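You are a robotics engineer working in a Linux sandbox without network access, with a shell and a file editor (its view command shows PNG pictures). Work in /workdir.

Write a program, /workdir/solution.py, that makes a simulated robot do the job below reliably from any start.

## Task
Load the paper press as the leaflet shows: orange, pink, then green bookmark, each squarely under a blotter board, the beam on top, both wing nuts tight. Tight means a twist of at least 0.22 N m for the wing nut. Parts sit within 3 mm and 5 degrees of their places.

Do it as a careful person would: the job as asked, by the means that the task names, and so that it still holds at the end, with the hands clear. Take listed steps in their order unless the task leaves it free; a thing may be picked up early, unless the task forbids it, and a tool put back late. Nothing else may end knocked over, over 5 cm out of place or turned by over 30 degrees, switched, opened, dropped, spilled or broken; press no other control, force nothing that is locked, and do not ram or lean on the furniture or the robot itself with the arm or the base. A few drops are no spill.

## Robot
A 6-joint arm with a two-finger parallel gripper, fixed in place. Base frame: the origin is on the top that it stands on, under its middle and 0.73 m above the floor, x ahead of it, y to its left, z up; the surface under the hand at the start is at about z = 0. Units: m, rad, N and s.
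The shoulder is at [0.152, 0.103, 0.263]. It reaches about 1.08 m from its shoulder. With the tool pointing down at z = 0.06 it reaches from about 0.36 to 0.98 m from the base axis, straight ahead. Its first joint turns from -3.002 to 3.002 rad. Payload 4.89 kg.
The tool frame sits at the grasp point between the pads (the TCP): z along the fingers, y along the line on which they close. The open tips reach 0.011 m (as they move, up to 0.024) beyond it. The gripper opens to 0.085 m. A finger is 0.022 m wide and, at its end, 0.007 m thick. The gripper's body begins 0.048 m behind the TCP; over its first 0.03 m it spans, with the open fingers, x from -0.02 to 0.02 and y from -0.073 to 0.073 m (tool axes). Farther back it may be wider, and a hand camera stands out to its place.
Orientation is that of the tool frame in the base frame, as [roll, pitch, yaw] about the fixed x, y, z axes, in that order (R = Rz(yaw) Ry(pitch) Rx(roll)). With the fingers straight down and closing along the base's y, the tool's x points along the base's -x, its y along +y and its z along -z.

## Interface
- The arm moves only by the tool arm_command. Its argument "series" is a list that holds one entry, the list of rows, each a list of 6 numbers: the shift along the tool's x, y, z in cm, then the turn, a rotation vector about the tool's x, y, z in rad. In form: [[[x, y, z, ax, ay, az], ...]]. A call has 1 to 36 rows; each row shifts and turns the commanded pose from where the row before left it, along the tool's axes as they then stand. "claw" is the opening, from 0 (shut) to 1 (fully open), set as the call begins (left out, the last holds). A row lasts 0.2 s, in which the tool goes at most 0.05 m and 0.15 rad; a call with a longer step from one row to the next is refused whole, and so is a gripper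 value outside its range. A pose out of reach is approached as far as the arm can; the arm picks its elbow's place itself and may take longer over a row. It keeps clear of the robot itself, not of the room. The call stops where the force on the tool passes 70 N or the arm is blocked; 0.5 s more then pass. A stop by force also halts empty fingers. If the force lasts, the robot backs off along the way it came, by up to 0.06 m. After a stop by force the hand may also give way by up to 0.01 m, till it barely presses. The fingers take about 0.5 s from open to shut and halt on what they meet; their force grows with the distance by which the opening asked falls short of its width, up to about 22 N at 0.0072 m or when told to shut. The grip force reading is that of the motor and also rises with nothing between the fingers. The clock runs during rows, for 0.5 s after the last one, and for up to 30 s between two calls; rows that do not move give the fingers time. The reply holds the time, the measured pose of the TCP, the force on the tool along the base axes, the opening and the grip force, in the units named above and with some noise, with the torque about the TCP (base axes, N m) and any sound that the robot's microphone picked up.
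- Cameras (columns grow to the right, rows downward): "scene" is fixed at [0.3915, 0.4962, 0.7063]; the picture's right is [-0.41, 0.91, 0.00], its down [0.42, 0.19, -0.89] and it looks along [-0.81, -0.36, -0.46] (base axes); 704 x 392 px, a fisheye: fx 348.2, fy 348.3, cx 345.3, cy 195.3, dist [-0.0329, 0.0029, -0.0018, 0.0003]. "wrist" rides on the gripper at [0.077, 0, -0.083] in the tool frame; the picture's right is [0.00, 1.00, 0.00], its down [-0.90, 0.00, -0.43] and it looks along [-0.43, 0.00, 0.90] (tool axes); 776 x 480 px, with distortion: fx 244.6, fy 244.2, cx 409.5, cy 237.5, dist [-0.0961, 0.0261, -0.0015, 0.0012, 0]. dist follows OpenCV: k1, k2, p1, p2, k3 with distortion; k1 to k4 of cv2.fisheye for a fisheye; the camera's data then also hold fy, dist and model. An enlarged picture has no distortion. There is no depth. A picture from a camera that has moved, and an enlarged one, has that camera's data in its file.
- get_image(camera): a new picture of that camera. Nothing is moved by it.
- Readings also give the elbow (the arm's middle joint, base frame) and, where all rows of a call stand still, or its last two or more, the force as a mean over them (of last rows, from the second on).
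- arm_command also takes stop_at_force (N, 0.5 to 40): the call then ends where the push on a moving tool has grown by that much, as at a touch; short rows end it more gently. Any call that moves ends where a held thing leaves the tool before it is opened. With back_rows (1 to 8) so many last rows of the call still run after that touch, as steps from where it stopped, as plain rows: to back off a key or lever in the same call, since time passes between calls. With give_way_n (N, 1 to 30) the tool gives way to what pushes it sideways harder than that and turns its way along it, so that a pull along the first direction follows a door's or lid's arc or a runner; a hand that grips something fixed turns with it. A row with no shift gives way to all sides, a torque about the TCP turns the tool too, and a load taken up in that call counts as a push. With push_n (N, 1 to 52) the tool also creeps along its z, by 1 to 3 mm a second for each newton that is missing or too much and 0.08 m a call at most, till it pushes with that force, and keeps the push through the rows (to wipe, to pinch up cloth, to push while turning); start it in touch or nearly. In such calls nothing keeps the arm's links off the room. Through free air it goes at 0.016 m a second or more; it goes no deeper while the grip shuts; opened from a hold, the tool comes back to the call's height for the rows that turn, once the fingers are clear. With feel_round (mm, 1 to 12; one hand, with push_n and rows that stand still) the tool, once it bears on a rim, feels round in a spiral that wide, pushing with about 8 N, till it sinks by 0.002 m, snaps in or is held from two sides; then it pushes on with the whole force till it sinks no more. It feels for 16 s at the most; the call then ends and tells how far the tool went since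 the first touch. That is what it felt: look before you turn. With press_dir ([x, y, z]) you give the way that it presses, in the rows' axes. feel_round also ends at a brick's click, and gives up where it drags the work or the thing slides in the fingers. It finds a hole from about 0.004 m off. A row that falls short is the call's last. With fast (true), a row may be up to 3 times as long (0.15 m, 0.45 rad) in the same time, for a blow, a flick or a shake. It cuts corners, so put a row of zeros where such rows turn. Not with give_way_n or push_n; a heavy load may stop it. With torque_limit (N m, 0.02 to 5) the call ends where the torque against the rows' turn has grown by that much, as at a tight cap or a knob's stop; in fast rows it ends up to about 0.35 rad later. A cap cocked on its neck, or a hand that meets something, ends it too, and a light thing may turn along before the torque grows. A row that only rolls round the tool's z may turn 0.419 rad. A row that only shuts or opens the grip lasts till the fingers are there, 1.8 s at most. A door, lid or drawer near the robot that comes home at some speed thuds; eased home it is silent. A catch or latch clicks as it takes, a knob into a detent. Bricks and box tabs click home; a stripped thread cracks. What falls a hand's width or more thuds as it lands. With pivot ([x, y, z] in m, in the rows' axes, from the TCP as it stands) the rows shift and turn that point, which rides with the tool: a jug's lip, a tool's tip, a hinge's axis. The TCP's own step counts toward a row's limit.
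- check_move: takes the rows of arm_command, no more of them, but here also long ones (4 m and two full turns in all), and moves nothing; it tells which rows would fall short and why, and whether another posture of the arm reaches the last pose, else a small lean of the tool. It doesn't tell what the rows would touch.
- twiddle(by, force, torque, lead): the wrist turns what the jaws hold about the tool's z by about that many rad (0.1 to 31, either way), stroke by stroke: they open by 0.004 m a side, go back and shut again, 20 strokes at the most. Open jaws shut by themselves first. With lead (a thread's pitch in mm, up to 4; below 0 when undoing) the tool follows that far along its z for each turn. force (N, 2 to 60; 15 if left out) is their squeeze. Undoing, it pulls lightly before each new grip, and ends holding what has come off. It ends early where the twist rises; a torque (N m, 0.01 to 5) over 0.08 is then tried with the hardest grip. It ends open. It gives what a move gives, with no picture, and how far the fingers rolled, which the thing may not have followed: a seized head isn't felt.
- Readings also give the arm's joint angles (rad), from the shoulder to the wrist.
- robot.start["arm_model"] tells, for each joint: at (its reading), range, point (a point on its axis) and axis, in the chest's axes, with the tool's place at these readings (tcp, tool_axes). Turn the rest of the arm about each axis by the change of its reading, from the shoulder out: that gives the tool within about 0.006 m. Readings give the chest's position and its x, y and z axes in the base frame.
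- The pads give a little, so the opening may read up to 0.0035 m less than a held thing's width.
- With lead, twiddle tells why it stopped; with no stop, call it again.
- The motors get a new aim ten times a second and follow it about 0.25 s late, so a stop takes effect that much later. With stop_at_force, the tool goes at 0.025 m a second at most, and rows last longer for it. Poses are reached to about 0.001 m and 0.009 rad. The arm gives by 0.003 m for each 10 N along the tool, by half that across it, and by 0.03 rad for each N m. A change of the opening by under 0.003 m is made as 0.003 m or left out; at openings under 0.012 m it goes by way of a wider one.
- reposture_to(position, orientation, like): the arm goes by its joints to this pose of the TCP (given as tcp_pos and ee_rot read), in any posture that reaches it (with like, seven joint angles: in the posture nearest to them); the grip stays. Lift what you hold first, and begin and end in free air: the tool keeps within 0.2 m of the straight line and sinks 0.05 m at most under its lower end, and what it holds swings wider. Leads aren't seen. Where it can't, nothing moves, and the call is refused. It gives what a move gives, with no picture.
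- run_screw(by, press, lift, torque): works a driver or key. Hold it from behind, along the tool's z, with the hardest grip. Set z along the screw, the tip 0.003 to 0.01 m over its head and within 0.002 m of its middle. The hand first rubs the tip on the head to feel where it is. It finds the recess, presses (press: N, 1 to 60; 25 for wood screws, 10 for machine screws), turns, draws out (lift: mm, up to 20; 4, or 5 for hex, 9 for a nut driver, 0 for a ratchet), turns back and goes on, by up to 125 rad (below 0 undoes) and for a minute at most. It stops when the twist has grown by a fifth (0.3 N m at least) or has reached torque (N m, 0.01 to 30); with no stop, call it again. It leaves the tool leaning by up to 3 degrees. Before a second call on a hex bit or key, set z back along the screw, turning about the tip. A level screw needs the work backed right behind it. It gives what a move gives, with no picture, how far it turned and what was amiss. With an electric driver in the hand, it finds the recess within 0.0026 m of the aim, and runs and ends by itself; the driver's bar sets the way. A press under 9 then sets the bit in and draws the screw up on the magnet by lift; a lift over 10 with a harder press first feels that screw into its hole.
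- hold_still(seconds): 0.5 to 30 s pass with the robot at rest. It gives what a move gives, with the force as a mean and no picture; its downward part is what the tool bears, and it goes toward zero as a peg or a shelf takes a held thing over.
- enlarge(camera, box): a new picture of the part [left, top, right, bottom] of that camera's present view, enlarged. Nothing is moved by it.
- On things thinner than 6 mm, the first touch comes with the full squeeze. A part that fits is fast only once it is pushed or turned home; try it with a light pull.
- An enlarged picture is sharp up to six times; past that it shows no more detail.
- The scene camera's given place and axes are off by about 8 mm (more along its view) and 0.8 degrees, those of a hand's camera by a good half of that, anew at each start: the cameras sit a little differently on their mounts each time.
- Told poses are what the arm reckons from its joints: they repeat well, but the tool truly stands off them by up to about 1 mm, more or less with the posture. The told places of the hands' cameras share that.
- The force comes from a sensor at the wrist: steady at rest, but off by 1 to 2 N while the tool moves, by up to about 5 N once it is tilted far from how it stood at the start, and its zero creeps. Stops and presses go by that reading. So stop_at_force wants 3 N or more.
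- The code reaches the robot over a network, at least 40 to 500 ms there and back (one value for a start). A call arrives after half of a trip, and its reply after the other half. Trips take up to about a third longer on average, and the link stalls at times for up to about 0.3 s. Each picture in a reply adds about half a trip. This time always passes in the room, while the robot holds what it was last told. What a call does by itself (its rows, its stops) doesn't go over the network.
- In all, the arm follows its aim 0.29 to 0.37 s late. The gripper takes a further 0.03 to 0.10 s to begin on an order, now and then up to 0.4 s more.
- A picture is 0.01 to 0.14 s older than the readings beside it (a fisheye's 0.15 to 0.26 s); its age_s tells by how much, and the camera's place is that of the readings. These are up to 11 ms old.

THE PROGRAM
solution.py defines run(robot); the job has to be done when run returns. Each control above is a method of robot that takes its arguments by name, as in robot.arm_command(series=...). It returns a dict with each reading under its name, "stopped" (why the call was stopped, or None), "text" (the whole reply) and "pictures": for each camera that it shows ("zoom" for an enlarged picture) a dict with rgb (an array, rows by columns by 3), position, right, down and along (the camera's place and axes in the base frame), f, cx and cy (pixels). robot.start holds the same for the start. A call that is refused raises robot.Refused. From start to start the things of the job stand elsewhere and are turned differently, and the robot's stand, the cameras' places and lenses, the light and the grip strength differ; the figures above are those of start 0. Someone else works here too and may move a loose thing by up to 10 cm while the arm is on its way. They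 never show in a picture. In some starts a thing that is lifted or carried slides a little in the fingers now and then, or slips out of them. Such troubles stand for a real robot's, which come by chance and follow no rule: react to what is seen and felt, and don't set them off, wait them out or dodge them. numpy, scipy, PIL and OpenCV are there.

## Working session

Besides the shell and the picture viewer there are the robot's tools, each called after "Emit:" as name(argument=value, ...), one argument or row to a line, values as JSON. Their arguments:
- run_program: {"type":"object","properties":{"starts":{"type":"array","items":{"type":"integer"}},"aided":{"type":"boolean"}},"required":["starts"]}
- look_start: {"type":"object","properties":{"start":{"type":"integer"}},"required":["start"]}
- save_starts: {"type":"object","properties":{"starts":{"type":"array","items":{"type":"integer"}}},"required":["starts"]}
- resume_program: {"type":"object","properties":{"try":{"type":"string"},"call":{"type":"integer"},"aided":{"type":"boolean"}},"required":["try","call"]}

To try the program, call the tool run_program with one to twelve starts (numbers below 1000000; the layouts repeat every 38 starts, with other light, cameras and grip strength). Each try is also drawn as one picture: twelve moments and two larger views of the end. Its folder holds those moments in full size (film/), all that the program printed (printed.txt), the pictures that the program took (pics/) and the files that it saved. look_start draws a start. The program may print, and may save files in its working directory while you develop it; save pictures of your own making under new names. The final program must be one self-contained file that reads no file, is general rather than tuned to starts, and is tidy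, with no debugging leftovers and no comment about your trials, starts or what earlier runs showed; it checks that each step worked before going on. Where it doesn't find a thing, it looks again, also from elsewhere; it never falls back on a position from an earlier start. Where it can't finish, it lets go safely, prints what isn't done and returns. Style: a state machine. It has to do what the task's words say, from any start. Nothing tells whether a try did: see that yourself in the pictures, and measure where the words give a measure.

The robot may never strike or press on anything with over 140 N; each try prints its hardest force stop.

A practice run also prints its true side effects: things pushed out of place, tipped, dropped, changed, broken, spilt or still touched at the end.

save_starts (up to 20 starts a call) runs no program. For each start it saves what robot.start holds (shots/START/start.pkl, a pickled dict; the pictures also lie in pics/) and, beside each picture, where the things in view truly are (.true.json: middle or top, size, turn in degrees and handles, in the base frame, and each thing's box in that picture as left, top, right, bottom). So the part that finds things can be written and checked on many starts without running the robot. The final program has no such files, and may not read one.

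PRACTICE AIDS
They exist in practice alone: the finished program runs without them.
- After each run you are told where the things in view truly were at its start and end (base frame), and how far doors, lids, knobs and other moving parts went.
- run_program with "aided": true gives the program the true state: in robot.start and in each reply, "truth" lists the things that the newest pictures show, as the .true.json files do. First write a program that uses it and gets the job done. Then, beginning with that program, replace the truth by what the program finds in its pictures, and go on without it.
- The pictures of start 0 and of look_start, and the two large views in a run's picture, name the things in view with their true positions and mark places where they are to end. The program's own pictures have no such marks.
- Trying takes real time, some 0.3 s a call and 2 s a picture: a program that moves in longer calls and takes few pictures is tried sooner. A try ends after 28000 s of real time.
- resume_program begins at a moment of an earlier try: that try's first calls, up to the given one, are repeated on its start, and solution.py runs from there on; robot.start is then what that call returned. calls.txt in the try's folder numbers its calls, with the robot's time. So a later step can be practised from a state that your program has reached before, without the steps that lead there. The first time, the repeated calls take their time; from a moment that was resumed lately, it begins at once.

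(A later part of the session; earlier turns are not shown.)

```bash
cd /workdir && cat src/00_head.py src/10_geom.py src/40_arm.py
```

```text
"""Loads the paper press: orange, pink and green bookmark, each under a blotter board, the beam on top,
and both wing nuts screwed on and tightened.

Everything is found with the hand camera, by laying edge models of the parts on its pictures.  The job
is a state machine (class Job): each state does one step, checks it and names the next state.

    find_press -> survey                    find the base, calibrate the camera on it, note what stands round
    find_nut -> take_nut -> park_nut        stand both nuts on their hubs in the open
    find_part -> take_part -> carry_part -> lay_part -> check_layer         for each of the seven layers
    find_nut -> take_nut -> start_nut -> screw_down -> check_nuts           for each nut
    tighten -> check_nuts -> finish

A step that fails raises a Setback.  Then recover frees the hand, and the job looks again and goes on
from what it sees.  Where it makes no more progress, give_up lets go and prints what is not done.

Units are m, rad and N.  A pose, or frame, is a 4 x 4 matrix in the robot's base frame.
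"""
import contextlib
import copy
import functools
import itertools

import cv2
import numpy as np

MM = 0.001
X, Y, Z = np.eye(3)

# Sizes of the parts: length, width, thickness.  A flat part's frame sits in the middle
# of its top face, x along it.  A nut's frame sits under its hub, x along the wings.
SIZE = {
    "base": (0.250, 0.090, 0.030),
    "board": (0.226, 0.056, 0.008),
    "beam": (0.230, 0.044, 0.018),
    "beam rest": (0.240, 0.110, 0.008),
    "orange": (0.150, 0.050, 0.002),
    "pink": (0.150, 0.050, 0.002),
    "green": (0.150, 0.050, 0.002),
}
BOOKMARKS = ("orange", "pink", "green")
NAMES = {"board": "blotter board", "beam": "beam", **{colour: f"{colour} bookmark" for colour in BOOKMARKS}}
STACK = ("orange", "board", "pink", "board", "green", "board", "beam")
OUTLINE = (0.152, 0.0503)       # the frame printed on each blotter
BASE_RIM = (0.2488, 0.0892)     # where the base's rounded edges show
STUD_X, STUD_TOP, STUD_R, HOLE_R = 0.097, 0.062, 0.004, 0.005
STUDS = np.array([(STUD_X, 0, STUD_TOP), (-STUD_X, 0, STUD_TOP)])
HOLES = STUDS * (1, 1, 0)
RAIL_TOP = 0.016
HUB_R, HUB_H = 0.009, 0.011
WING_T = 0.0038
WING = MM * np.array([(6.0, 2.2), (13.0, 3.1), (20.0, 11.6), (20.5, 13.0), (20.5, 17.5), (20.2, 19.5),
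                      (19.0, 21.2), (17.0, 22.0), (14.0, 22.0), (12.5, 21.5), (11.3, 20.5), (6.0, 10.5)])
NUT_MIDDLE = np.array([0, 0, 0.0105])
PITCH, LEAD_IN = 0.00125, 0.007         # a nut drops that far over its stud before the thread takes

WORK_MIDDLE = np.array([0.24, -0.53, 0.0])      # where the search for the things begins
FULL_OPENING = 0.085
WRIST_BACK = 0.242              # from the TCP back to the wrist's middle
CLEAR_HEIGHT = 0.13             # the TCP's height at which a held part passes over the studs
STILL = [0.0] * 6


# ---------------------------------------------------------------- geometry

def turn(rotvec):
    return cv2.Rodrigues(np.asarray(rotvec, float))[0]


def rotvec_of(rotation):
    return cv2.Rodrigues(np.ascontiguousarray(rotation))[0].ravel()


def pose(position=(0, 0, 0), rotation=None):
    frame = np.eye(4)
    frame[:3, 3] = position
    if rotation is not None:
        frame[:3, :3] = rotation
    return frame


def flat_pose(position, yaw):
    return pose(position, turn(Z * yaw))


def inverse(frame):
    return pose(-frame[:3, :3].T @ frame[:3, 3], frame[:3, :3].T)


def apply(frame, points):
    return np.asarray(points) @ frame[:3, :3].T + frame[:3, 3]


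def shifted(frame, offset):
    return pose(frame[:3, 3] + offset, frame[:3, :3])


def nudged(frame, change):
    """The frame after a small shift and turn along its own axes."""
    return frame @ pose(change[:3], turn(change[3:]))


def change_between(a, b):
    """The shift and turn along a's axes that lead to b."""
    step = inverse(a) @ b
    return np.concatenate([step[:3, 3], rotvec_of(step[:3, :3])])


def unit(vector):
    return vector / (np.linalg.norm(vector, axis=-1, keepdims=True) + 1e-12)


def rays_at(angles):
    return np.stack([np.cos(angles), np.sin(angles), 0 * angles], 1)


def wrap(angle, period=2 * np.pi):
    return (angle + period / 2) % period - period / 2


def yaw_of(frame):
    return np.arctan2(frame[1, 0], frame[0, 0])


def tilt_of(frame):
    return np.arccos(np.clip(frame[2, 2], -1, 1))


def apart(a, b):
    """Distance between two frames, seen from above."""
    return np.linalg.norm(a[:2, 3] - b[:2, 3])


def is_near(a, b, distance):
    """Whether two points are that near to each other, seen from above."""
    return np.linalg.norm(a[:2] - b[:2]) < distance


def same_way_round(frame, way=Y):
    """The parts look alike end for end; this is the frame whose x runs nearer to that way."""
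    return frame if frame[:3, 0] @ way >= 0 else frame @ flat_pose((0, 0, 0), np.pi)


def pointing_down(yaw, lean=0.0):
    """Tool axes with x (the camera's side) toward yaw; lean > 0 lowers the camera."""
    return turn(Z * yaw) @ np.diag([1.0, -1.0, -1.0]) @ turn(-Y * lean)


def box_corners(low, high):
    return np.array([(x, y, z) for x in (low[0], high[0]) for y in (low[1], high[1])
                     for z in (low[2], high[2])])


def part_box(kind):
    length, width, thickness = SIZE[kind]
    return (-length / 2, -width / 2, -thickness), (length / 2, width / 2, 0.0)


def around(frame, kind, margin):
    """The corners of a box that holds a flat part with a margin."""
    low, high = part_box(kind)
    return apply(frame, box_corners(np.subtract(low, (margin, margin, 0)), np.add(high, (margin, margin, 0))))


def around_press(frame):
    studs = box_corners((-0.105, -0.01, STUD_TOP), (0.105, 0.01, STUD_TOP))
    return np.vstack([around(frame, "base", 0.006), apply(frame, studs)])


def stack_height(layers):
    return sum(SIZE[kind][2] for kind in STACK[:layers])


def gap_under(nut):
    """The room between the beam and a nut on its stud, given in the frame of the press."""
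    return nut[2, 3] - stack_height(len(STACK))


def finger_reach(opening):
    """How far the fingertips stand beyond the TCP; they swing on an arc."""
    return np.sqrt(0.05715 ** 2 - (opening / 2 - 0.0049) ** 2) - 0.0326


def mast_limit(y):
    """The least x of the wrist at which the arm surely misses the robot's own mast."""
    return 0.26 + 0.42 * y


def hand_boxes(opening):
    """The gripper as boxes (low corner, high corner) in the tool frame, pads first."""
    tip, inner = finger_reach(opening), opening / 2
    one_side = [((-0.011, inner, tip - 0.038), (0.011, inner + 0.0075, tip)),
                ((-0.008, inner, tip - 0.038), (0.008, inner + 0.016, tip - 0.020)),
                ((-0.014, inner, tip - 0.058), (0.014, inner + 0.032, tip - 0.038)),
                ((-0.020, 0.005, -0.080), (0.020, inner + 0.014, tip - 0.038)),
                ((-0.014, 0.020, -0.095), (0.014, max(0.069, inner + 0.032), tip - 0.058))]
    boxes = []
    for low, high in one_side:
        boxes += [(low, high), ((low[0], -high[1], low[2]), (high[0], -low[1], high[2]))]
    return boxes + [((-0.031, -0.040, -0.100), (0.031, 0.040, -0.062)),
                    ((-0.038, -0.040, -0.150), (0.038, 0.040, -0.100))]


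# ---------------------------------------------------------------- the arm

class Setback(Exception):
    """A step did not work out; the state machine decides what follows."""


def heading_and_swing(frame):
    """Splits a tool pose into the heading of its x and its lean away from straight down."""
    heading = np.arctan2(frame[1, 0] + frame[0, 1], frame[0, 0] - frame[1, 1])
    return heading, rotvec_of(pointing_down(heading).T @ frame[:3, :3])


class Arm:
    """Moves the tool, works the gripper and takes pictures with the hand camera."""

    def __init__(self, robot):
        self.robot, self.camera = robot, Camera()
        self.note(robot.start)
        self.aim = self.tool
        self.held = None        # the pose of a carried thing in the tool frame
        self.lost = None        # where a thing was when it last slipped
        model = robot.start["arm_model"]
        self.post = np.array(model["point"][0][:2])
        self.shoulder_height = robot.start["chest position"][2]
        self.side_offset = np.dot(model["axis"][1], np.subtract(model["tcp"], model["point"][0]))
        self.roll_zero = 0.0
        self.roll_zero = self.roll - self.roll_at(self.tool)
        self.first_view = self.view_of(robot.start)

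    def note(self, reply):
        roll, pitch, yaw = reply["ee_rot"]
        self.tool = pose(reply["tcp_pos"], turn(Z * yaw) @ turn(Y * pitch) @ turn(X * roll))
        self.opening, self.squeeze = reply["gripper_width"], reply["grip_force"]
        self.force, self.torque = np.array(reply["ft_force"]), np.array(reply["wrist_torque"])
        self.roll, self.stopped, self.text = reply["joint angles"][-1], reply["stopped"], reply["text"]

    @property
    def holds(self):
        return self.squeeze > 3 and self.opening > 0.002

    @property
    def load(self):
        return self.tool @ self.held

    def roll_at(self, frame):
        """About where the last joint stands with the tool at this pose."""
        wrist = apply(frame, (0, 0, -WRIST_BACK))[:2] - self.post
        bearing = np.arctan2(wrist[1], wrist[0]) - np.arcsin(min(self.side_offset / np.linalg.norm(wrist), 1))
        return wrap(bearing - heading_and_swing(frame)[0] + self.roll_zero)

    def rows(self, start, target, step=0.045, turn_step=0.14):
        """Rows along a straight line; the tool turns the way round that its last joint allows."""
        (heading, swing), (last_heading, last_swing) = heading_and_swing(start), heading_and_swing(target)
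        unrolled = self.roll_at(start) - self.roll_at(target)
        spin = unrolled + wrap(last_heading - heading - unrolled)
        shift = target[:3, 3] - start[:3, 3]
        count = int(np.ceil(max(np.linalg.norm(shift) / step,
                                (abs(spin) + np.linalg.norm(last_swing - swing)) / turn_step, 1)))
        frames = [pose(start[:3, 3] + t * shift,
                       pointing_down(heading + t * spin) @ turn(swing + t * (last_swing - swing)))
                  for t in np.linspace(0, 1, count + 1)]
        return [change_between(a, b) for a, b in zip(frames, frames[1:])]

    def path(self, targets, *limits):
        return [row for a, b in zip((self.aim, *targets), targets) for row in self.rows(a, b, *limits)]

    @staticmethod
    def series(rows):
        return [np.round(np.multiply(rows, (100, 100, 100, 1, 1, 1)), 6).tolist()]

    def command(self, rows, opening=None, **options):
        """Runs rows (in m and rad); tells whether they ran to their end."""
        if opening is not None:
            options["claw"] = float(np.clip(opening / FULL_OPENING, 0, 1))
        for first in range(0, len(rows), 36):
            part = rows[first:first + 36]
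            self.note(self.robot.arm_command(series=self.series(part), **options))
            for row in part:
                self.aim = nudged(self.aim, row)
            # The joints settle in small steps, so small errors are only partly believed.
            shift, twist = np.split(change_between(self.aim, self.tool), 2)
            self.aim = nudged(self.aim, [*shift * (0.7 if np.linalg.norm(shift) < 0.0015 else 1),
                                         *twist * (0.25 if np.linalg.norm(twist) < 0.014 else 1)])
            if self.held is not None and (not self.holds or "left the tool" in self.text):
                self.lost, self.held = self.load, None
                raise Setback("the held part slipped out of the fingers")
            if self.stopped or "out of reach" in self.text:
                return False
        return True

    def go(self, *targets, step=0.045, **options):
        return self.command(self.path(targets, step) + [STILL], **options)

    def reaches(self, *targets):
        """Whether the arm can go through these poses, asked without moving."""
        return "fall short" not in self.robot.check_move(series=self.series(self.path(targets, 0.2, 0.4)))["text"]

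    def is_at(self, target, tolerance):
        shift, twist = np.split(change_between(self.tool, target), 2)
        return np.linalg.norm(shift) < tolerance and np.linalg.norm(twist) < 0.007 + 3 * tolerance

    def move(self, *targets, tolerance=0.003, slack=0.004, **options):
        """Goes through free air and corrects until the last pose is met; it may end off it by slack."""
        for _ in range(4):
            if not self.go(*targets, **options):
                if self.stopped:
                    raise Setback(self.stopped.split(";")[0])
                break
            targets = targets[-1:]
            if self.is_at(targets[0], tolerance):
                return
            if np.linalg.norm(self.force) > 10:
                raise Setback("the hand met something on its way")
        if not self.is_at(targets[-1], slack):
            raise Setback("a pose was not reached")

    def travel(self, target, **options):
        """Goes up, across above the studs, and down to a pose."""
        height = max(CLEAR_HEIGHT, min(self.tool[2, 3], target[2, 3]))
        over = [self.within_reach(shifted(frame, Z * (height - frame[2, 3])))
                for frame in (self.tool, target) if frame[2, 3] < height - 0.005]
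        self.move(*over, target, **options)

    def upright_over(self, frame):
        """A pose in reach, above the studs and pointing straight down, about over this one."""
        return self.within_reach(pose((*frame[:2, 3], CLEAR_HEIGHT), pointing_down(heading_and_swing(frame)[0])))

    def visit(self, target, opening=None):
        """Goes to a place to look from, or near it."""
        self.travel(self.within_reach(target), slack=0.12, opening=opening)

    def way_in(self, grip):
        """The poses by which the open hand comes to a grip: from above, then along its fingers."""
        near = grip @ pose((0, 0, -0.04))
        return self.within_reach(shifted(near, 0.06 * Z)), near

    def first_in_reach(self, grips, tool_of=lambda grip: grip):
        """The first of these grips that the arm can come to, or None."""
        refused = []
        for grip in grips:
            tool = tool_of(grip)
            wrist = apply(tool, (0, 0, -WRIST_BACK))
            if abs(self.roll_at(tool)) < 2.95 and not any(is_near(wrist, other, 0.015) for other in refused):
                if self.reaches(*self.way_in(tool), tool @ pose((0, 0, 0.001))):
                    return grip
                refused.append(wrist)
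        return None

    def come_to(self, grip, opening, short):
        """Goes most of the way to a grip."""
        above, near = self.way_in(grip)
        self.travel(above, opening=opening)
        self.move(near, grip @ pose((0, 0, -short)), step=0.03, tolerance=0.0008)

    def rise(self, height, **options):
        """Goes up through free air, as far as the arm can."""
        self.move(shifted(self.tool, height * Z), step=0.02, slack=height + 0.01, **options)

    def draw(self, target):
        """Slides what the fingertips rest on, pressing it lightly, and lifts them off."""
        self.command([STILL] * 2 + self.path([target], 0.002, 0.03) + [STILL], push_n=4)
        self.rise(0.03)

    def wiggle(self):
        """Works a held part off a ledge: goes round a small circle, pushing lightly."""
        circle = [shifted(self.aim, offset) for offset in 0.0025 * rays_at(np.arange(9) * np.pi / 4)]
        self.command(self.path([*circle, self.aim]) + [STILL] * 2, push_n=5)

    def lift(self, height, force=9):
        """Raises a gripped thing gently, and no further if it is caught."""
        if self.feel(shifted(self.tool, height * Z), force + max(self.force[2], 0), 0.005):
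            raise Setback("the part is caught and cannot be lifted")

    def swing_toward(self, place):
        """Turns the arm round its post, which keeps the elbow off the robot's own mast."""
        offset, way = self.tool[:3, 3] - (*self.post, 0), place - (*self.post, 0)
        angle = wrap(np.arctan2(way[1], way[0]) - np.arctan2(offset[1], offset[0]))
        self.go(*[shifted(self.tool, turn(Z * part) @ offset - offset) for part in np.linspace(0, angle, 6)[1:]])

    def feel(self, target, force=5.0, step=0.004):
        """Goes slowly toward a pose; tells whether something was touched on the way."""
        self.go(target, step=step, stop_at_force=force)
        return bool(self.stopped)

    def roll_by(self, angle, step=0.4, **options):
        """Turns the tool about its own axis; tells whether it got all the way."""
        count = int(np.ceil(abs(angle) / step))
        return self.command([(0, 0, 0, 0, 0, angle / max(count, 1))] * count + [STILL], **options)

    def within_reach(self, frame):
        """The pose, moved aside where the wrist would be too far from the post, or too near to it or the mast."""
        wrist = apply(frame, (0, 0, -WRIST_BACK)) - (*self.post, self.shoulder_height)
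        radius = np.linalg.norm(wrist[:2])
        farthest = 0.1 + np.sqrt(0.79 ** 2 - wrist[2] ** 2)
        frame = shifted(frame, unit(wrist * (1, 1, 0)) * (np.clip(radius, 0.295, farthest) - radius))
        x, y, _ = apply(frame, (0, 0, -WRIST_BACK))
        return shifted(frame, X * max(mast_limit(y) - x, 0))

    def grip(self, opening):
        self.command([STILL] * 3, opening)

    def let_go(self, opening):
        self.held = None
        self.command([(0, 0, -0.0005, 0, 0, 0)])
        self.grip(opening)

    def view_of(self, reply):
        picture = reply["pictures"].get("zoom") or reply["pictures"]["wrist"]
        crept = self.camera.compare(picture["position"], self.tool)
        self.tool, self.aim = shifted(self.tool, crept), shifted(self.aim, crept)
        return View(picture, self.camera, self.tool, self.opening)

    def look(self):
        return self.view_of(self.robot.get_image(camera="wrist"))

    def zoom(self, points):
        """An enlarged picture that holds these points."""
        then = self.first_view
        pixels = then.project(apply(then.tool @ inverse(self.tool), points))
        limit = np.array(then.rgb.shape[1::-1]) - 1
        low, high = np.clip(pixels.min(0) - 4, 0, limit - 80), np.clip(pixels.max(0) + 4, 80, limit)
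        spare = np.maximum(80 - (high - low), 0) / 2
        box = np.concatenate([np.maximum(low - spare, 0), np.minimum(high + spare, limit)])
        return self.view_of(self.robot.enlarge(camera="wrist", box=[int(v) for v in box]))
```

```bash
cd /workdir && cat src/50_plan.py
```

```text
# ---------------------------------------------------------------- room for the hand

CAMERA_BOX = ((0.03, -0.024, -0.125), (0.095, 0.024, -0.078))
WRIST_BOXES = [((-0.04, -0.04, -0.19), (0.04, 0.04, -0.15)), ((-0.055, -0.055, -0.29), (0.055, 0.055, -0.19))]
BACK_LIMIT = 0.455          # the leaflet slopes up from beyond this x
TIP_FLATS = np.array([(-0.0205, 0, 0.0155), (0.0205, 0, 0.0155)])       # where a nut's wings are widest
NUT_SPAN = 0.041
STANDING_LEAN = -1.2        # the tool's lean as it stands a nut on the table
FALLS_UPRIGHT = 0.4         # a nut let go at up to this tilt surely drops onto its hub


def box_surface(low, high, spacing):
    axes = [np.linspace(a, b, int(np.ceil((b - a) / spacing)) + 1) for a, b in zip(low, high)]
    points = np.stack(np.meshgrid(*axes), -1).reshape(-1, 3)
    return points[(np.isclose(points, low) | np.isclose(points, high)).any(1)]


@functools.lru_cache
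def hand_points(opening):
    boxes = hand_boxes(opening) + [CAMERA_BOX] + WRIST_BOXES
    return np.vstack([box_surface(low, high, 0.004 if high[2] > 0 else 0.007 if high[2] > -0.07 else 0.02)
                      for low, high in boxes])


def clearance(points, boxes):
    """About the least distance from the points to the boxes (frame, low corner, high corner)."""
    least = 1.0
    for frame, low, high in boxes:
        local = apply(inverse(frame), points)
        beyond = np.maximum(low - local, local - high).T
        least = min(least, np.maximum(np.maximum(beyond[0], beyond[1]), beyond[2]).min())
        if least < 0:
            break
    return least


def room_for(hand, grip, obstacles):
    """The least room that the hand has as it comes in to a pose."""
    room = clearance(apply(grip, hand), obstacles)
    return room if room < 0 else min(room, clearance(apply(grip @ pose((0, 0, -0.02)), hand), obstacles))


def box_under(frame, kind, margin=0.0):
    """A flat part with all that is under it."""
    low, high = part_box(kind)
    return frame, (low[0], low[1] - margin, -0.2), (high[0], high[1] + margin, 0)


def post_box(frame, x, y, radius, top):
    return frame, (x - radius, y - radius, -0.05), (x + radius, y + radius, top)


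def nut_box(place):
    return pose(place), (-0.022, -0.022, -0.03), (0.022, 0.022, 0.013)


def leaflet_box(foot):
    return pose((foot, 0, 0), turn(Y * 0.55)), (0, -2, -0.1), (0.2, 2, 0.34)


def is_upright(nut):
    return tilt_of(nut) < 0.3


class NutGrip:
    """A way to take a nut: from wing tip to wing tip, or across the wings merely to move it."""

    def __init__(self, nut, quarter, skew, lean, slide, depth, gap):
        self.by_tips, self.upright = quarter % 2 == 1, is_upright(nut)
        axes = pointing_down(yaw_of(nut) + quarter * np.pi / 2 + skew, lean)
        points = apply(nut, NUT_POINTS)
        across = points @ axes[:, 1]
        self.span = np.ptp(across)
        self.opening, reach = round(self.span + gap, 3), finger_reach(self.span)
        holds = apply(nut, TIP_FLATS if self.by_tips else [(0, 0, 0.008 if self.upright else 0.021)])
        middle = holds.mean(0)
        tool = pose(middle + axes @ (slide, across.min() + self.span / 2 - middle @ axes[:, 1], depth - reach), axes)
        lowest = apply(tool, [(x, 0, reach) for x in (-0.011, 0.011)])[:, 2].min()
        floor = max(points[:, 2].min(), -0.002)
        self.tool = shifted(tool, Z * max(floor + 0.001 - lowest, 0))
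        self.grazes = holds[:, 2].min() < floor + 0.005       # then the fingertips feel for the floor
        self.held = inverse(self.tool) @ nut
        holds = apply(inverse(self.tool), holds)
        bite = reach + WING_T / 2 - holds[:, 2].max()
        self.holds = bite > 0.0015 and np.abs(holds[:, 0]).max() < 0.0105
        self.fits_stud = self.by_tips and self.upright and lean == 0
        self.stands_it = self.by_tips and not self.upright and self.held[0, 2] > 0.3    # wings to the camera's side
        left_over = tilt_of(pose(rotation=pointing_down(0, STANDING_LEAN)) @ self.held)
        # A nut that lies too far over to be stood up in one go is first laid on its side.
        self.parking_lean = STANDING_LEAN + (np.pi / 2 - left_over) * (left_over > FALLS_UPRIGHT + 0.2)
        self.merit = 150 * min(bite, 0.008) + 100 * gap - 10 * abs(skew)
        if self.upright:
            self.merit += 4 * self.by_tips - 10 * abs(lean) - 100 * abs(slide)
        else:
            self.merit += (self.stands_it * np.clip(2.5 - 3 * (left_over - FALLS_UPRIGHT), 0.5, 2.5)
                           - 2 * abs(lean) - 60 * abs(slide - 0.003 * self.stands_it))


def nut_grips(nut, obstacles):
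    """The grips on a nut that touch nothing else, the best first; room adds to a grip's merit."""
    choices = itertools.product(range(4), (0, 0.15, -0.15, 0.3, -0.3), (0, 0.2, -0.2, 0.35, -0.35, 0.55),
                                (0, -0.003, 0.003, -0.006, 0.006), (0.008, 0.004, 0), (0.008, 0.005))
    waiting = sorted((grip for grip in (NutGrip(nut, *choice) for choice in choices) if grip.holds),
                     key=lambda grip: grip.merit)
    free = []
    while waiting or free:
        if free and (not waiting or free[-1].merit >= waiting[-1].merit):
            yield free.pop()
            continue
        grip = waiting.pop()
        room = room_for(hand_points(grip.opening), grip.tool, obstacles)
        if room > 0.0003:
            grip.merit -= 500 * max(0.004 - room, 0)
            free = sorted(free + [grip], key=lambda grip: grip.merit)


def nut_drags(nut, obstacles):
    """Tool poses with the shut fingertips on a nut, each with the pose at which it has been
    drawn into more room; the best first."""
    points, hand = apply(nut, NUT_POINTS), hand_points(0)
    room = min(clearance(points, obstacles), 0.002)
    top = (*apply(nut, (0, 0, HUB_H))[:2], apply(nut, NUT_PIECES[0])[:, 2].max())
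    ways = [way for way in 0.035 * rays_at(np.arange(16) * np.pi / 8)
            if all(clearance(points + share * way, obstacles) > room - 0.002 for share in (0.3, 0.6, 1))]
    ways.sort(key=lambda way: 0.05 * np.linalg.norm(top + way - WORK_MIDDLE)
              - min(clearance(points + way, obstacles), 0.03))
    for way, lean, quarter in itertools.product(ways, (0, -0.25, 0.25, -0.5, 0.5), range(4)):
        tool = pose(top, pointing_down(yaw_of(nut) + (quarter + 1) * np.pi / 2, lean)) @ pose((0, 0, -finger_reach(0)))
        if all(room_for(hand, end, obstacles) > 0.001 for end in (tool, shifted(tool, way))):
            yield tool, shifted(tool, way)
```

```bash
cd /workdir && sed -n 1,430p src/60_job.py
```

```text
# ---------------------------------------------------------------- the job

LOOKOUTS = ((0, 0), (0, 0.25), (0, -0.28), (-0.22, -0.05), (-0.18, -0.3))      # about the middle of the work
PARKING = [(x, y) for x in (0.06, 0.09, 0.02, 0.13) for y in (-0.52, -0.6, -0.45, -0.56, -0.68) if x > mast_limit(y)]

TIP_DEPTH = {"board": 0.007, "beam": 0.013, **dict.fromkeys(BOOKMARKS, 0.0045)}
GRIP_TRIES = {"board": 3, "beam": 6, "nut": 5, **dict.fromkeys(BOOKMARKS, 2)}     # before the part is shifted
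PINCH_LEAN = -0.5       # on a flat support, only the corners of leaning fingertips get hold of a bookmark
LANE = {1: 0.105, -1: -0.142}       # where parts wait beside the press: on its open side, on the beam's side
CARRY_LIFT = 0.016                  # how far above their seats they are carried

PROBES = MM * np.array([(0, 0, 0), (0, 0, 0), (1.2, 0, 0), (-1.2, 0, 0), (0, 1.2, 0), (0, -1.2, 0)])

NUT_GRIP_HEIGHT = 0.030     # of the TCP over the hub's foot
ROLL_LIMIT = 2.9
FORK_OPENING, FORK_PLAY = 0.024, 0.72       # and the turn until the fingers meet the wings
# Stud and twist (N m).  One nut alone would tip the beam, so both are run down and then tightened in turn.
TIGHTENING = ((1, 0.15), (0, 0.3), (1, 0.4), (0, 0.4), (1, 0.4))

PATIENCE = 100      # so many states may pass without progress
NUT_PATIENCE = 30   # and so many before a nut that will not stand up is left for later


class Job:
    def __init__(self, robot):
        self.arm = Arm(robot)
        self.press = None               # the base's top face
        self.layers = 0                 # how many parts of STACK lie in the press
        self.begun = 0                  # and how many have been taken up
        self.dropped = False            # whether the last of them fell and has not been put right
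        self.standing = []              # loose nuts that were seen to stand on their hubs
        self.threaded = [None, None]    # the nuts on the studs, in the frame of the press
        self.tight = 0                  # how many steps of TIGHTENING are done
        self.overviews = []
        self.supply = []                # the kinds and poses of the parts on their rails
        self.beam_rest = self.beam = None
        self.brass = []                 # places where a loose nut may lie
        self.lead = None                # where to look first for the thing in work
        self.part = self.nut = None     # where that thing lay before it was taken
        self.origin = None              # the tool's pose as it was taken
        self.grip = None
        self.bad_grips = []
        self.putting_down = False
        self.topples = 0                # how often the part in work was to be toppled
        self.press_drawn = False        # whether the press was drawn aside to make room
        self.reviewed = False           # whether the press was seen from above after a doubt
        self.idle = 0                   # how many states have passed without progress

    # ---- what is known

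    @property
    def kind(self):
        return STACK[self.layers]

    @property
    def stacked(self):
        return self.layers == len(STACK)

    @property
    def stud(self):
        """The first stud whose nut is not yet down at the beam, or None."""
        return next((index for index, nut in enumerate(self.threaded) if nut is None or gap_under(nut) > 0.0004), None)

    @property
    def progress(self):
        return self.layers, sum(nut is not None for nut in self.threaded), self.tight, len(self.standing)

    @property
    def on_table(self):
        """Whether the part in work lies on the bare table."""
        return self.part[2, 3] < SIZE[self.kind][2] + 0.005

    @property
    def rests(self):
        return [box_under(frame, kind, 0.014) for kind, frame in self.supply]

    def seat(self, layers, lift=0.0):
        """Where the top face of so many layers belongs."""
        return self.press @ pose((0, 0, stack_height(layers) + lift))

    def press_boxes(self):
        boxes = [box_under(self.press, "base")]
        boxes += [box_under(self.seat(n), kind) for n, kind in enumerate(STACK[:self.layers], 1)
                  if kind not in BOOKMARKS]
        tops = [(STUD_R, STUD_TOP) if nut is None else (NUT_SPAN / 2, nut[2, 3] + 0.022) for nut in self.threaded]
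        return boxes + [post_box(self.press, x, 0, *top) for x, top in zip(STUDS[:, 0], tops)]

    def floor_at(self, place):
        """The height of the stack, the base or the table, whichever is under a place."""
        return max((frame[2, 3] for frame, low, high in self.press_boxes()[:-2]
                    if clearance([(*place[:2], 0)], [(frame, low, high)]) < 0), default=0.0)

    def obstacles(self, nut):
        """What the hand has to miss at a nut."""
        middle, back = apply(nut, NUT_MIDDLE), apply(nut, NUT_POINTS)[:, 0].max() + 0.002
        boxes = self.press_boxes() + self.rests + [leaflet_box(max(BACK_LIMIT, back))]
        boxes += [nut_box(place) for place in self.brass if np.linalg.norm((place - middle)[:2]) > 0.025]
        if self.beam_rest is not None:
            pegs = [post_box(self.beam_rest, x, 0.028, 0.0035, 0.008) for x in (-0.05, 0.05)]
            boxes += [box_under(self.beam_rest, "beam rest")] + pegs
            if not self.stacked:
                boxes.append(box_under(self.beam, "beam"))
        return [box for box in boxes if clearance([apply(nut, (0, 0, 0.004))], [box]) > 0]

    def is_untried(self, tool):
        changes = (change_between(tool, bad) for bad in self.bad_grips)
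        return all(np.linalg.norm(c[:3]) > 0.0028 or np.linalg.norm(c[3:]) > 0.12 for c in changes)

    # ---- looking

    def overview(self, index):
        """A picture from one of the lookouts, taken once until forgotten."""
        while len(self.overviews) <= index:
            middle = WORK_MIDDLE + (*LOOKOUTS[len(self.overviews)], 0)
            self.arm.visit(pose(middle + (0.09, 0, 0.33), pointing_down(np.pi, -0.4)), FULL_OPENING)
            self.overviews.append((self.arm.zoom(middle + box_corners((-0.24, -0.26, 0), (0.24, 0.26, 0))), middle))
        return self.overviews[index]

    def sightings(self, kind, heights, lookouts=range(len(LOOKOUTS))):
        """Places of a kind of part, from one lookout after another.  Boards come from the open side
        first, so that none is carried over another."""
        for view, middle in map(self.overview, lookouts):
            found = find_parts(view, kind, middle, (0.24, 0.3), heights)
            yield from sorted(found, key=lambda frame: frame[0, 3]) if kind == "board" else found

    def brass_seen(self, index):
        view, middle = self.overview(index)
        return self.brass_in(view, middle, (0.26, 0.28))

    def brass_in(self, view, middle, half):
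        """Places on the table or on the press where a picture shows brass, other than on the studs."""
        for nut in self.threaded:
            if nut is not None:
                view.hide(apply(self.press @ nut, box_corners((-0.022, -0.01, 0), (0.022, 0.01, 0.023))))
        return [place for floor in sorted({0.0, self.press[2, 3], self.floor_at(self.press[:3, 3])})
                for place in brass_spots(view, middle, half, floor + 0.012)
                if abs(self.floor_at(place) - floor) < 0.02 and place[0] < BACK_LIMIT + 0.01]

    def hover(self, frame, aside, opening):
        """Puts the camera over a flat part, or that far to its side."""
        level = flat_pose(frame[:3, 3], yaw_of(frame))
        self.arm.visit(level @ pose((-0.012, aside, max(0.115, 0.14 - frame[2, 3])), pointing_down(0)), opening)

    def fit_press(self, view, seed, reaches=(3, 1.5, 1)):
        return Fit([view], PressEdges(stack_height(min(self.layers + 1, len(STACK)))), seed, LYING, reaches)

    def search_press(self):
        """The likeliest place of the press in a wide picture."""
        view, tops = self.arm.look(), {(kind, stack_height(n)) for n, kind in enumerate(("base", *STACK))
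                                       if kind not in BOOKMARKS and n <= self.layers + 1}
        seeds = [same_way_round(shifted(seed, -top * Z)) for kind, top in sorted(tops, key=lambda top: top[1])[-2:]
                 for seed in search(view, MODEL[kind], self.press[:3, 3], 0.14, self.press[2, 3] + top, 6)]
        fits = [self.fit_press(view, seed, (8, 5, 3, 1.5, 1)) for seed in [self.press] + seeds]
        return max(fits, key=PressEdges.merit).frame

    def check_press(self, sure=False):
        """Measures the press anew from above.  Unless sure of its place, searches where it is not plain to see."""
        place = self.press
        for _ in range(3):
            self.arm.visit(place @ pose((-0.018, 0, 0.135), pointing_down(0)), 0.07)
            view = self.arm.zoom(around_press(place))
            fit = self.fit_press(view, place, (1.5, 1) if sure else (3, 1.5, 1))
            merit = PressEdges.merit(fit)
            if not sure and merit < 0.65:
                place = self.search_press()
                if apart(place, fit.frame) > 0.003 or merit < 0.3:
                    continue
            self.press = fit.frame
            return view
        raise Setback("the press is not to be seen")

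    def press_is_unchanged(self):
        """A look from beside the press, since a held part would hide it from above."""
        view = self.arm.zoom(around_press(self.press))
        view.hide(around(self.arm.load, self.kind, 0.002))
        return self.is_outlined(view, self.layers, 0.003)

    def is_outlined(self, view, layers, tolerance):
        """Whether a picture of the press shows the edges of the top one of so many layers in their place."""
        seat = self.seat(layers)
        fit = Fit([view], MODEL[("base", *STACK)[layers]], seat, LYING, (3, 1.5, 1), 0.8)
        error = change_between(seat, fit.frame)
        return fit.score > 0.5 and np.linalg.norm(error[:2]) < tolerance and abs(error[5]) < 0.045

    def is_seated(self, view, layers, tolerance, trusted=True):
        """Whether a picture from above shows the top one of so many layers in its place."""
        kind, seat = STACK[layers - 1], self.seat(layers)
        if kind in BOOKMARKS:
            astray = (shows_blotter(view, seat) or not has_all_edges(view, kind, seat, trusted)
                      or apart(likeliest_place(view, kind, seat), seat) > tolerance)
        else:
            holes = apply(Fit([view], MODEL[kind], seat, PITCHED, (3, 3, 1.5, 1)).frame, HOLES)
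            astray = abs(holes[:, 2].max() - seat[2, 3]) > 0.004
        return not astray and self.is_outlined(view, layers, tolerance) and looks_like(kind, view, seat, trusted)

    def inspect(self, kind, guess):
        """The pose of a loose part at or near a guess, from close above it; None if it is not there."""
        for _ in range(4):
            views = []
            for aside in (0.018, -0.018) if kind == "beam" else (0.045, 0):     # the beam's side looks like its top
                self.hover(guess, aside, SIZE[kind][1] + 0.016)
                views.append(self.arm.zoom(around(guess, kind, 0.014)))
            fit = fit_part(views, kind, guess)
            if convincing(kind, views[-1], fit) and apart(fit.frame, guess) < 0.012 and self.is_loose(kind, fit.frame):
                return fit.frame
            heights = [SIZE[kind][2] + 0.006, 0.035, 0.06]
            found = [frame for frame in find_parts(self.arm.look(), kind, guess[:3, 3], 0.16, heights)
                     if self.is_loose(kind, frame)]
            if not found:
                return None
            guess = min(found, key=lambda frame: apart(frame, guess))
        return None

    def is_loose(self, kind, frame):
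        """False for the press itself and for the boards that are already in it."""
        return kind != "board" or apart(frame, self.press) > 0.02 or (
            frame[2, 3] > self.seat(self.layers)[2, 3] + 0.005)

    def nut_views(self, place):
        """Close pictures of a place from three sides."""
        views = []
        for offset in ((0.04, -0.06), (-0.04, -0.06), (0, 0.03)):
            self.arm.visit(pose(place + (*offset, 0.125), pointing_down(np.pi / 2)), FULL_OPENING)
            views.append(self.arm.zoom(place + box_corners((-0.03, -0.03, -0.012), (0.03, 0.03, 0.012))))
            for frame, low, high in self.press_boxes()[:-2]:
                if frame[2, 3] > place[2]:
                    views[-1].hide(apply(frame, box_corners((*low[:2], -0.008), high)))
        return views

    def inspect_nut(self, place):
        """The pose of a loose nut at or near a place; None if there is none."""
        for _ in range(2):
            nut = find_nut(self.nut_views(place), place)
            if nut is not None and is_near(apply(nut, NUT_MIDDLE), place, 0.018) and self.is_wanted(nut[:3, 3]):
                return nut
            spots = list(filter(self.is_wanted, self.brass_in(self.arm.look(), place, 0.13)))
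            if not spots:
                return None
            place = min(spots, key=lambda spot: np.linalg.norm(spot - place))
        return None

    def is_wanted(self, place):
        """False for a nut that is on its stud and, until the stack is built, for one that stands ready."""
        settled = [self.press @ nut for nut in self.threaded if nut is not None] if self.stacked else self.standing
        return not any(is_near(place, nut[:3, 3], 0.02) for nut in settled)

    def forget_nut(self, place):
        self.standing = [nut for nut in self.standing if not is_near(nut[:3, 3], place, 0.025)]
        self.brass = [other for other in self.brass if not is_near(other, place, 0.025)]

    def nut_on_stud(self, index):
        """The pose, in the frame of the press, of the nut that is seen on a stud; None if there is none."""
        views = self.nut_views(apply(self.press, STUDS[index]) + 0.002 * Z)
        seeds = [self.press @ flat_pose(STUDS[index] - drop * Z, yaw)
                 for drop in (0.002, 0.008, 0.014) for yaw in np.radians(np.arange(0, 180, 12))]
        seeds.sort(key=lambda seed: Fit(views, NUT_TOP, seed, UPRIGHT, (3,)).score)
        fit = best_of(Fit(views, NUT_TOP, seed, UPRIGHT, (3, 2, 1.5, 1, 0.7)) for seed in seeds[-6:])
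        nut = inverse(self.press) @ fit.frame
        if fit.score < 0.6 or not is_near(nut[:3, 3], STUDS[index], 0.003):
            return None
        return flat_pose((*STUDS[index, :2], nut[2, 3]), yaw_of(nut))

    def measure_held(self):
        """Finds how the held flat part sits in the fingers; tells by how much that is news."""
        guess = self.arm.load
        view = self.arm.zoom(around(guess, self.kind, 0.008))
        best = fit_held(view, self.kind, guess)
        if best.score < 0.55:
            raise Setback(f"the {NAMES[self.kind]} is not seen in the fingers")
        before, self.arm.held = self.arm.held, inverse(self.arm.tool) @ best.frame
        return np.abs(apply(before, HOLES) - apply(self.arm.held, HOLES)).max()

    # ---- states: each does a step, checks it and names the next state

    def choose(self):
        if self.press is None:
            return self.find_press
        if self.layers == 0 and len(self.standing) < 2 and self.idle < NUT_PATIENCE:
            return self.find_nut
        if not self.stacked:
            return self.find_part
        if self.stud is not None:
            return self.find_nut if self.threaded[self.stud] is None else self.screw_down
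        return self.tighten if self.tight < len(TIGHTENING) else self.finish

    def find_press(self):
        arm = self.arm
        arm.go(shifted(arm.tool, Z * max(0.35 - arm.tool[2, 3], 0)))
        arm.swing_toward(WORK_MIDDLE)
        arm.visit(pose(WORK_MIDDLE + (0.1, 0, 0.38), pointing_down(np.pi, -0.4)), FULL_OPENING)
        arm.camera.cast = colour_cast(arm.look(), WORK_MIDDLE)
        for self.press in self.sightings("base", [SIZE["base"][2]]):
            self.press[2, 3] = SIZE["base"][2]
            views = []
            for *place, heading, lean in ((0, -0.08, 0.14, 0, 0), (0, 0.1, 0.14, 0, 0), (-0.03, 0, 0.14, np.pi / 2, 0),
                                          (0.02, 0, 0.2, 0, -0.4), (0, 0, 0.14, -np.pi / 2, 0), (-0.01, 0, 0.12, 0, 0)):
                arm.visit(self.press @ pose(place, pointing_down(heading, lean)))
                views.append(arm.zoom(around_press(self.press)))
            self.press = calibrate(arm.camera, views, self.press)
            if self.press is not None:
                self.press = self.fit_press(views[-1], self.press).frame
                return self.survey
        self.press = None
        raise Setback("the press was not found")

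    def survey(self):
        """Notes what stands round the nuts."""
        self.supply = [(kind, frame) for kind in ("board", *BOOKMARKS)
                       for frame in self.sightings(kind, [SIZE[kind][2] + RAIL_TOP], [1 + (kind == "board")])
                       if self.is_loose(kind, frame)]
        self.brass = self.brass_seen(0)
        guess = next(self.sightings("beam", [0.026]), None)
        self.beam = None if guess is None else self.inspect("beam", guess)
        if self.beam is not None:
            self.beam_rest = self.beam @ pose((0, 0.03, -SIZE["beam"][2]))
        return self.choose

    # ---- states for the flat parts

    def find_part(self):
        kind = self.kind
        leads = [] if self.lead is None else [self.lead]
        self.lead = self.nut = None
        heights = [SIZE[kind][2] + 0.012, self.seat(self.layers + 1)[2, 3]]
        for guess in itertools.chain(leads, self.sightings(kind, heights)):
            if self.is_loose(kind, guess):
                self.part = self.inspect(kind, guess)
                if self.part is not None:
                    return self.take_part
        return self.recount

    def recount(self):
        """The part is nowhere else, so looks whether it lies in the press after all."""
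        view = self.check_press()
        for layers in range(self.begun, self.layers, -1):
            if self.is_seated(view, layers, 0.0025):
                self.layers = layers
                return self.choose
        if self.begun == len(STACK) and not self.press_drawn:
            return self.draw_press
        raise Setback(f"the {NAMES[self.kind]} was not found")

    def grips_for(self, kind):
        """Tool poses on the part that leave the hand room there and in the press, the best first."""
        _, width, thickness = SIZE[kind]
        leans, places = (0, 0.08, 0.16, -0.16, 0.3, -0.3), (0, 0.025, -0.025)
        if kind in BOOKMARKS:
            on_rails = abs(self.part[2, 3] - RAIL_TOP - thickness) < 0.003 and tilt_of(self.part) < 0.05
            leans = (0, -0.25, -0.35, PINCH_LEAN) if on_rails else (PINCH_LEAN, PINCH_LEAN - 0.2)
            places += (-0.066 if on_rails else -0.05,)
        choices = sorted(itertools.product(leans, places), key=lambda choice: abs(choice[0]) + 8 * abs(choice[1]))
        hand = hand_points(width + 0.010)
        hand = hand[hand[:, 2] < finger_reach(width) - 0.014]
        boxes = self.press_boxes() + (self.rests if self.on_table else [])
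        for heading, (lean, along) in itertools.product((0, np.pi), choices):
            tips = pose((along, 0, 0.007 * abs(np.sin(lean)) - TIP_DEPTH[kind]), pointing_down(0, lean))
            grip = tips @ pose((0, 0, -finger_reach(width)))
            here = self.part @ flat_pose((0, 0, 0), heading) @ grip
            if all(clearance(apply(tool, hand), boxes) > 0.0005 for tool in (here, self.seat(self.layers + 1) @ grip)):
                yield here

    def takes_two(self, grip):
        """Whether a grip would also take a bookmark that waits under the wanted one."""
        waiting = [box_under(frame, kind) for kind, frame in self.supply
                   if kind in BOOKMARKS and kind in STACK[self.layers + 1:]]
        return clearance(apply(grip, box_surface((-0.014, -0.025, 0.02), (0.014, 0.025, 0.03), 0.007)), waiting) < 0

    def take_part(self):
        arm, kind = self.arm, self.kind
        _, width, thickness = SIZE[kind]
        self.lead, self.putting_down = self.part, False
        off_seat, roll = change_between(self.seat(self.layers + 1), self.part), abs(self.part[2, 1])
        if (kind in BOOKMARKS and abs(off_seat[2]) < 0.004 and tilt_of(self.part) < 0.06
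                and np.linalg.norm(off_seat[:2]) < 0.045 and len(self.bad_grips) < 4):
            confirmed = len(self.bad_grips) > 1 and np.linalg.norm(off_seat[:2]) < 0.0015 and abs(off_seat[5]) < 0.03
            return self.count_layer if confirmed else self.slide_part
        grips = self.grips_for(kind) if roll < 0.1 + 30 * thickness and len(self.bad_grips) < GRIP_TRIES[kind] else ()
        grips = sorted(grips, key=self.takes_two)
        grip = arm.first_in_reach(filter(self.is_untried, grips))
        if grip is None:
            self.bad_grips, self.overviews = [], []
            if self.side_of(self.part) < 0 and apart(self.part, self.press) < 0.12 and not self.press_drawn:
                return self.draw_press
            return self.topple_part if roll > 0.1 else self.drag_part
        self.bad_grips.append(grip)
        arm.come_to(grip, width + 0.010, TIP_DEPTH[kind] + 0.012)
        if arm.feel(grip, 4) and not arm.is_at(grip, 0.005):
            raise Setback(f"the fingers came down on something at the {NAMES[kind]}")
        arm.grip(width - 0.004 if kind in BOOKMARKS else 0)
        if abs(arm.opening - width + 0.0015) > 0.003 or not arm.holds:
            raise Setback(f"the fingers did not get the {NAMES[kind]}")
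        self.origin, self.begun, self.dropped = arm.tool, max(self.begun, self.layers + 1), False
        arm.held = inverse(arm.tool) @ same_way_round(self.part, arm.tool[:3, 0])
        arm.lift(0.02)
        self.bad_grips = []
        self.measure_held()
        return self.carry_part

    def put_fingertips(self, place, heading, opening):
        """Comes down toward a place, leaning only as reach requires; tells whether the fingertips met something."""
        tools = [pose(place, turn(X * lean) @ pointing_down(heading + half)) @ pose((0, 0, -finger_reach(opening)))
                 for lean in (0, 0.35, 0.55, -0.3) for half in (0, np.pi)]
        tool = self.arm.first_in_reach(tools)
        if tool is None:
            raise Setback(f"the {NAMES[self.kind]} is out of reach")
        self.bad_grips.append(tool)
        self.arm.come_to(tool, opening, max(self.part[2, 3] - place[2], 0) + 0.014)
        return self.arm.feel(tool, 3.5)

    def shove(self, goal, place, opening):
        """Presses the fingertips on a place of the part and slides it to a pose."""
        arm = self.arm
        if not self.put_fingertips(place - 0.008 * Z, yaw_of(self.part) + np.pi / 2, opening):
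            raise Setback(f"the fingertips did not meet the {NAMES[self.kind]}")
        arm.draw(goal @ inverse(flat_pose(self.part[:3, 3], yaw_of(self.part))) @ arm.tool)
        self.lead = goal

    def slide_part(self):
        """Slides a bookmark that lies askew on the stack into its place."""
        seat = same_way_round(self.seat(self.layers + 1), self.part[:3, 0])
        seat[2, 3] = self.part[2, 3]
        self.shove(seat, (seat[:3, 3] + self.part[:3, 3]) / 2, FULL_OPENING)
        self.dropped = apart(seat, self.part) > 0.008
        return self.check_layer

    def drag_part(self):
        """Draws a part that cannot be gripped where it lies out from the press, or into more room on the table."""
        middle, side = self.part[:3, 3], self.side_of(self.part)
```

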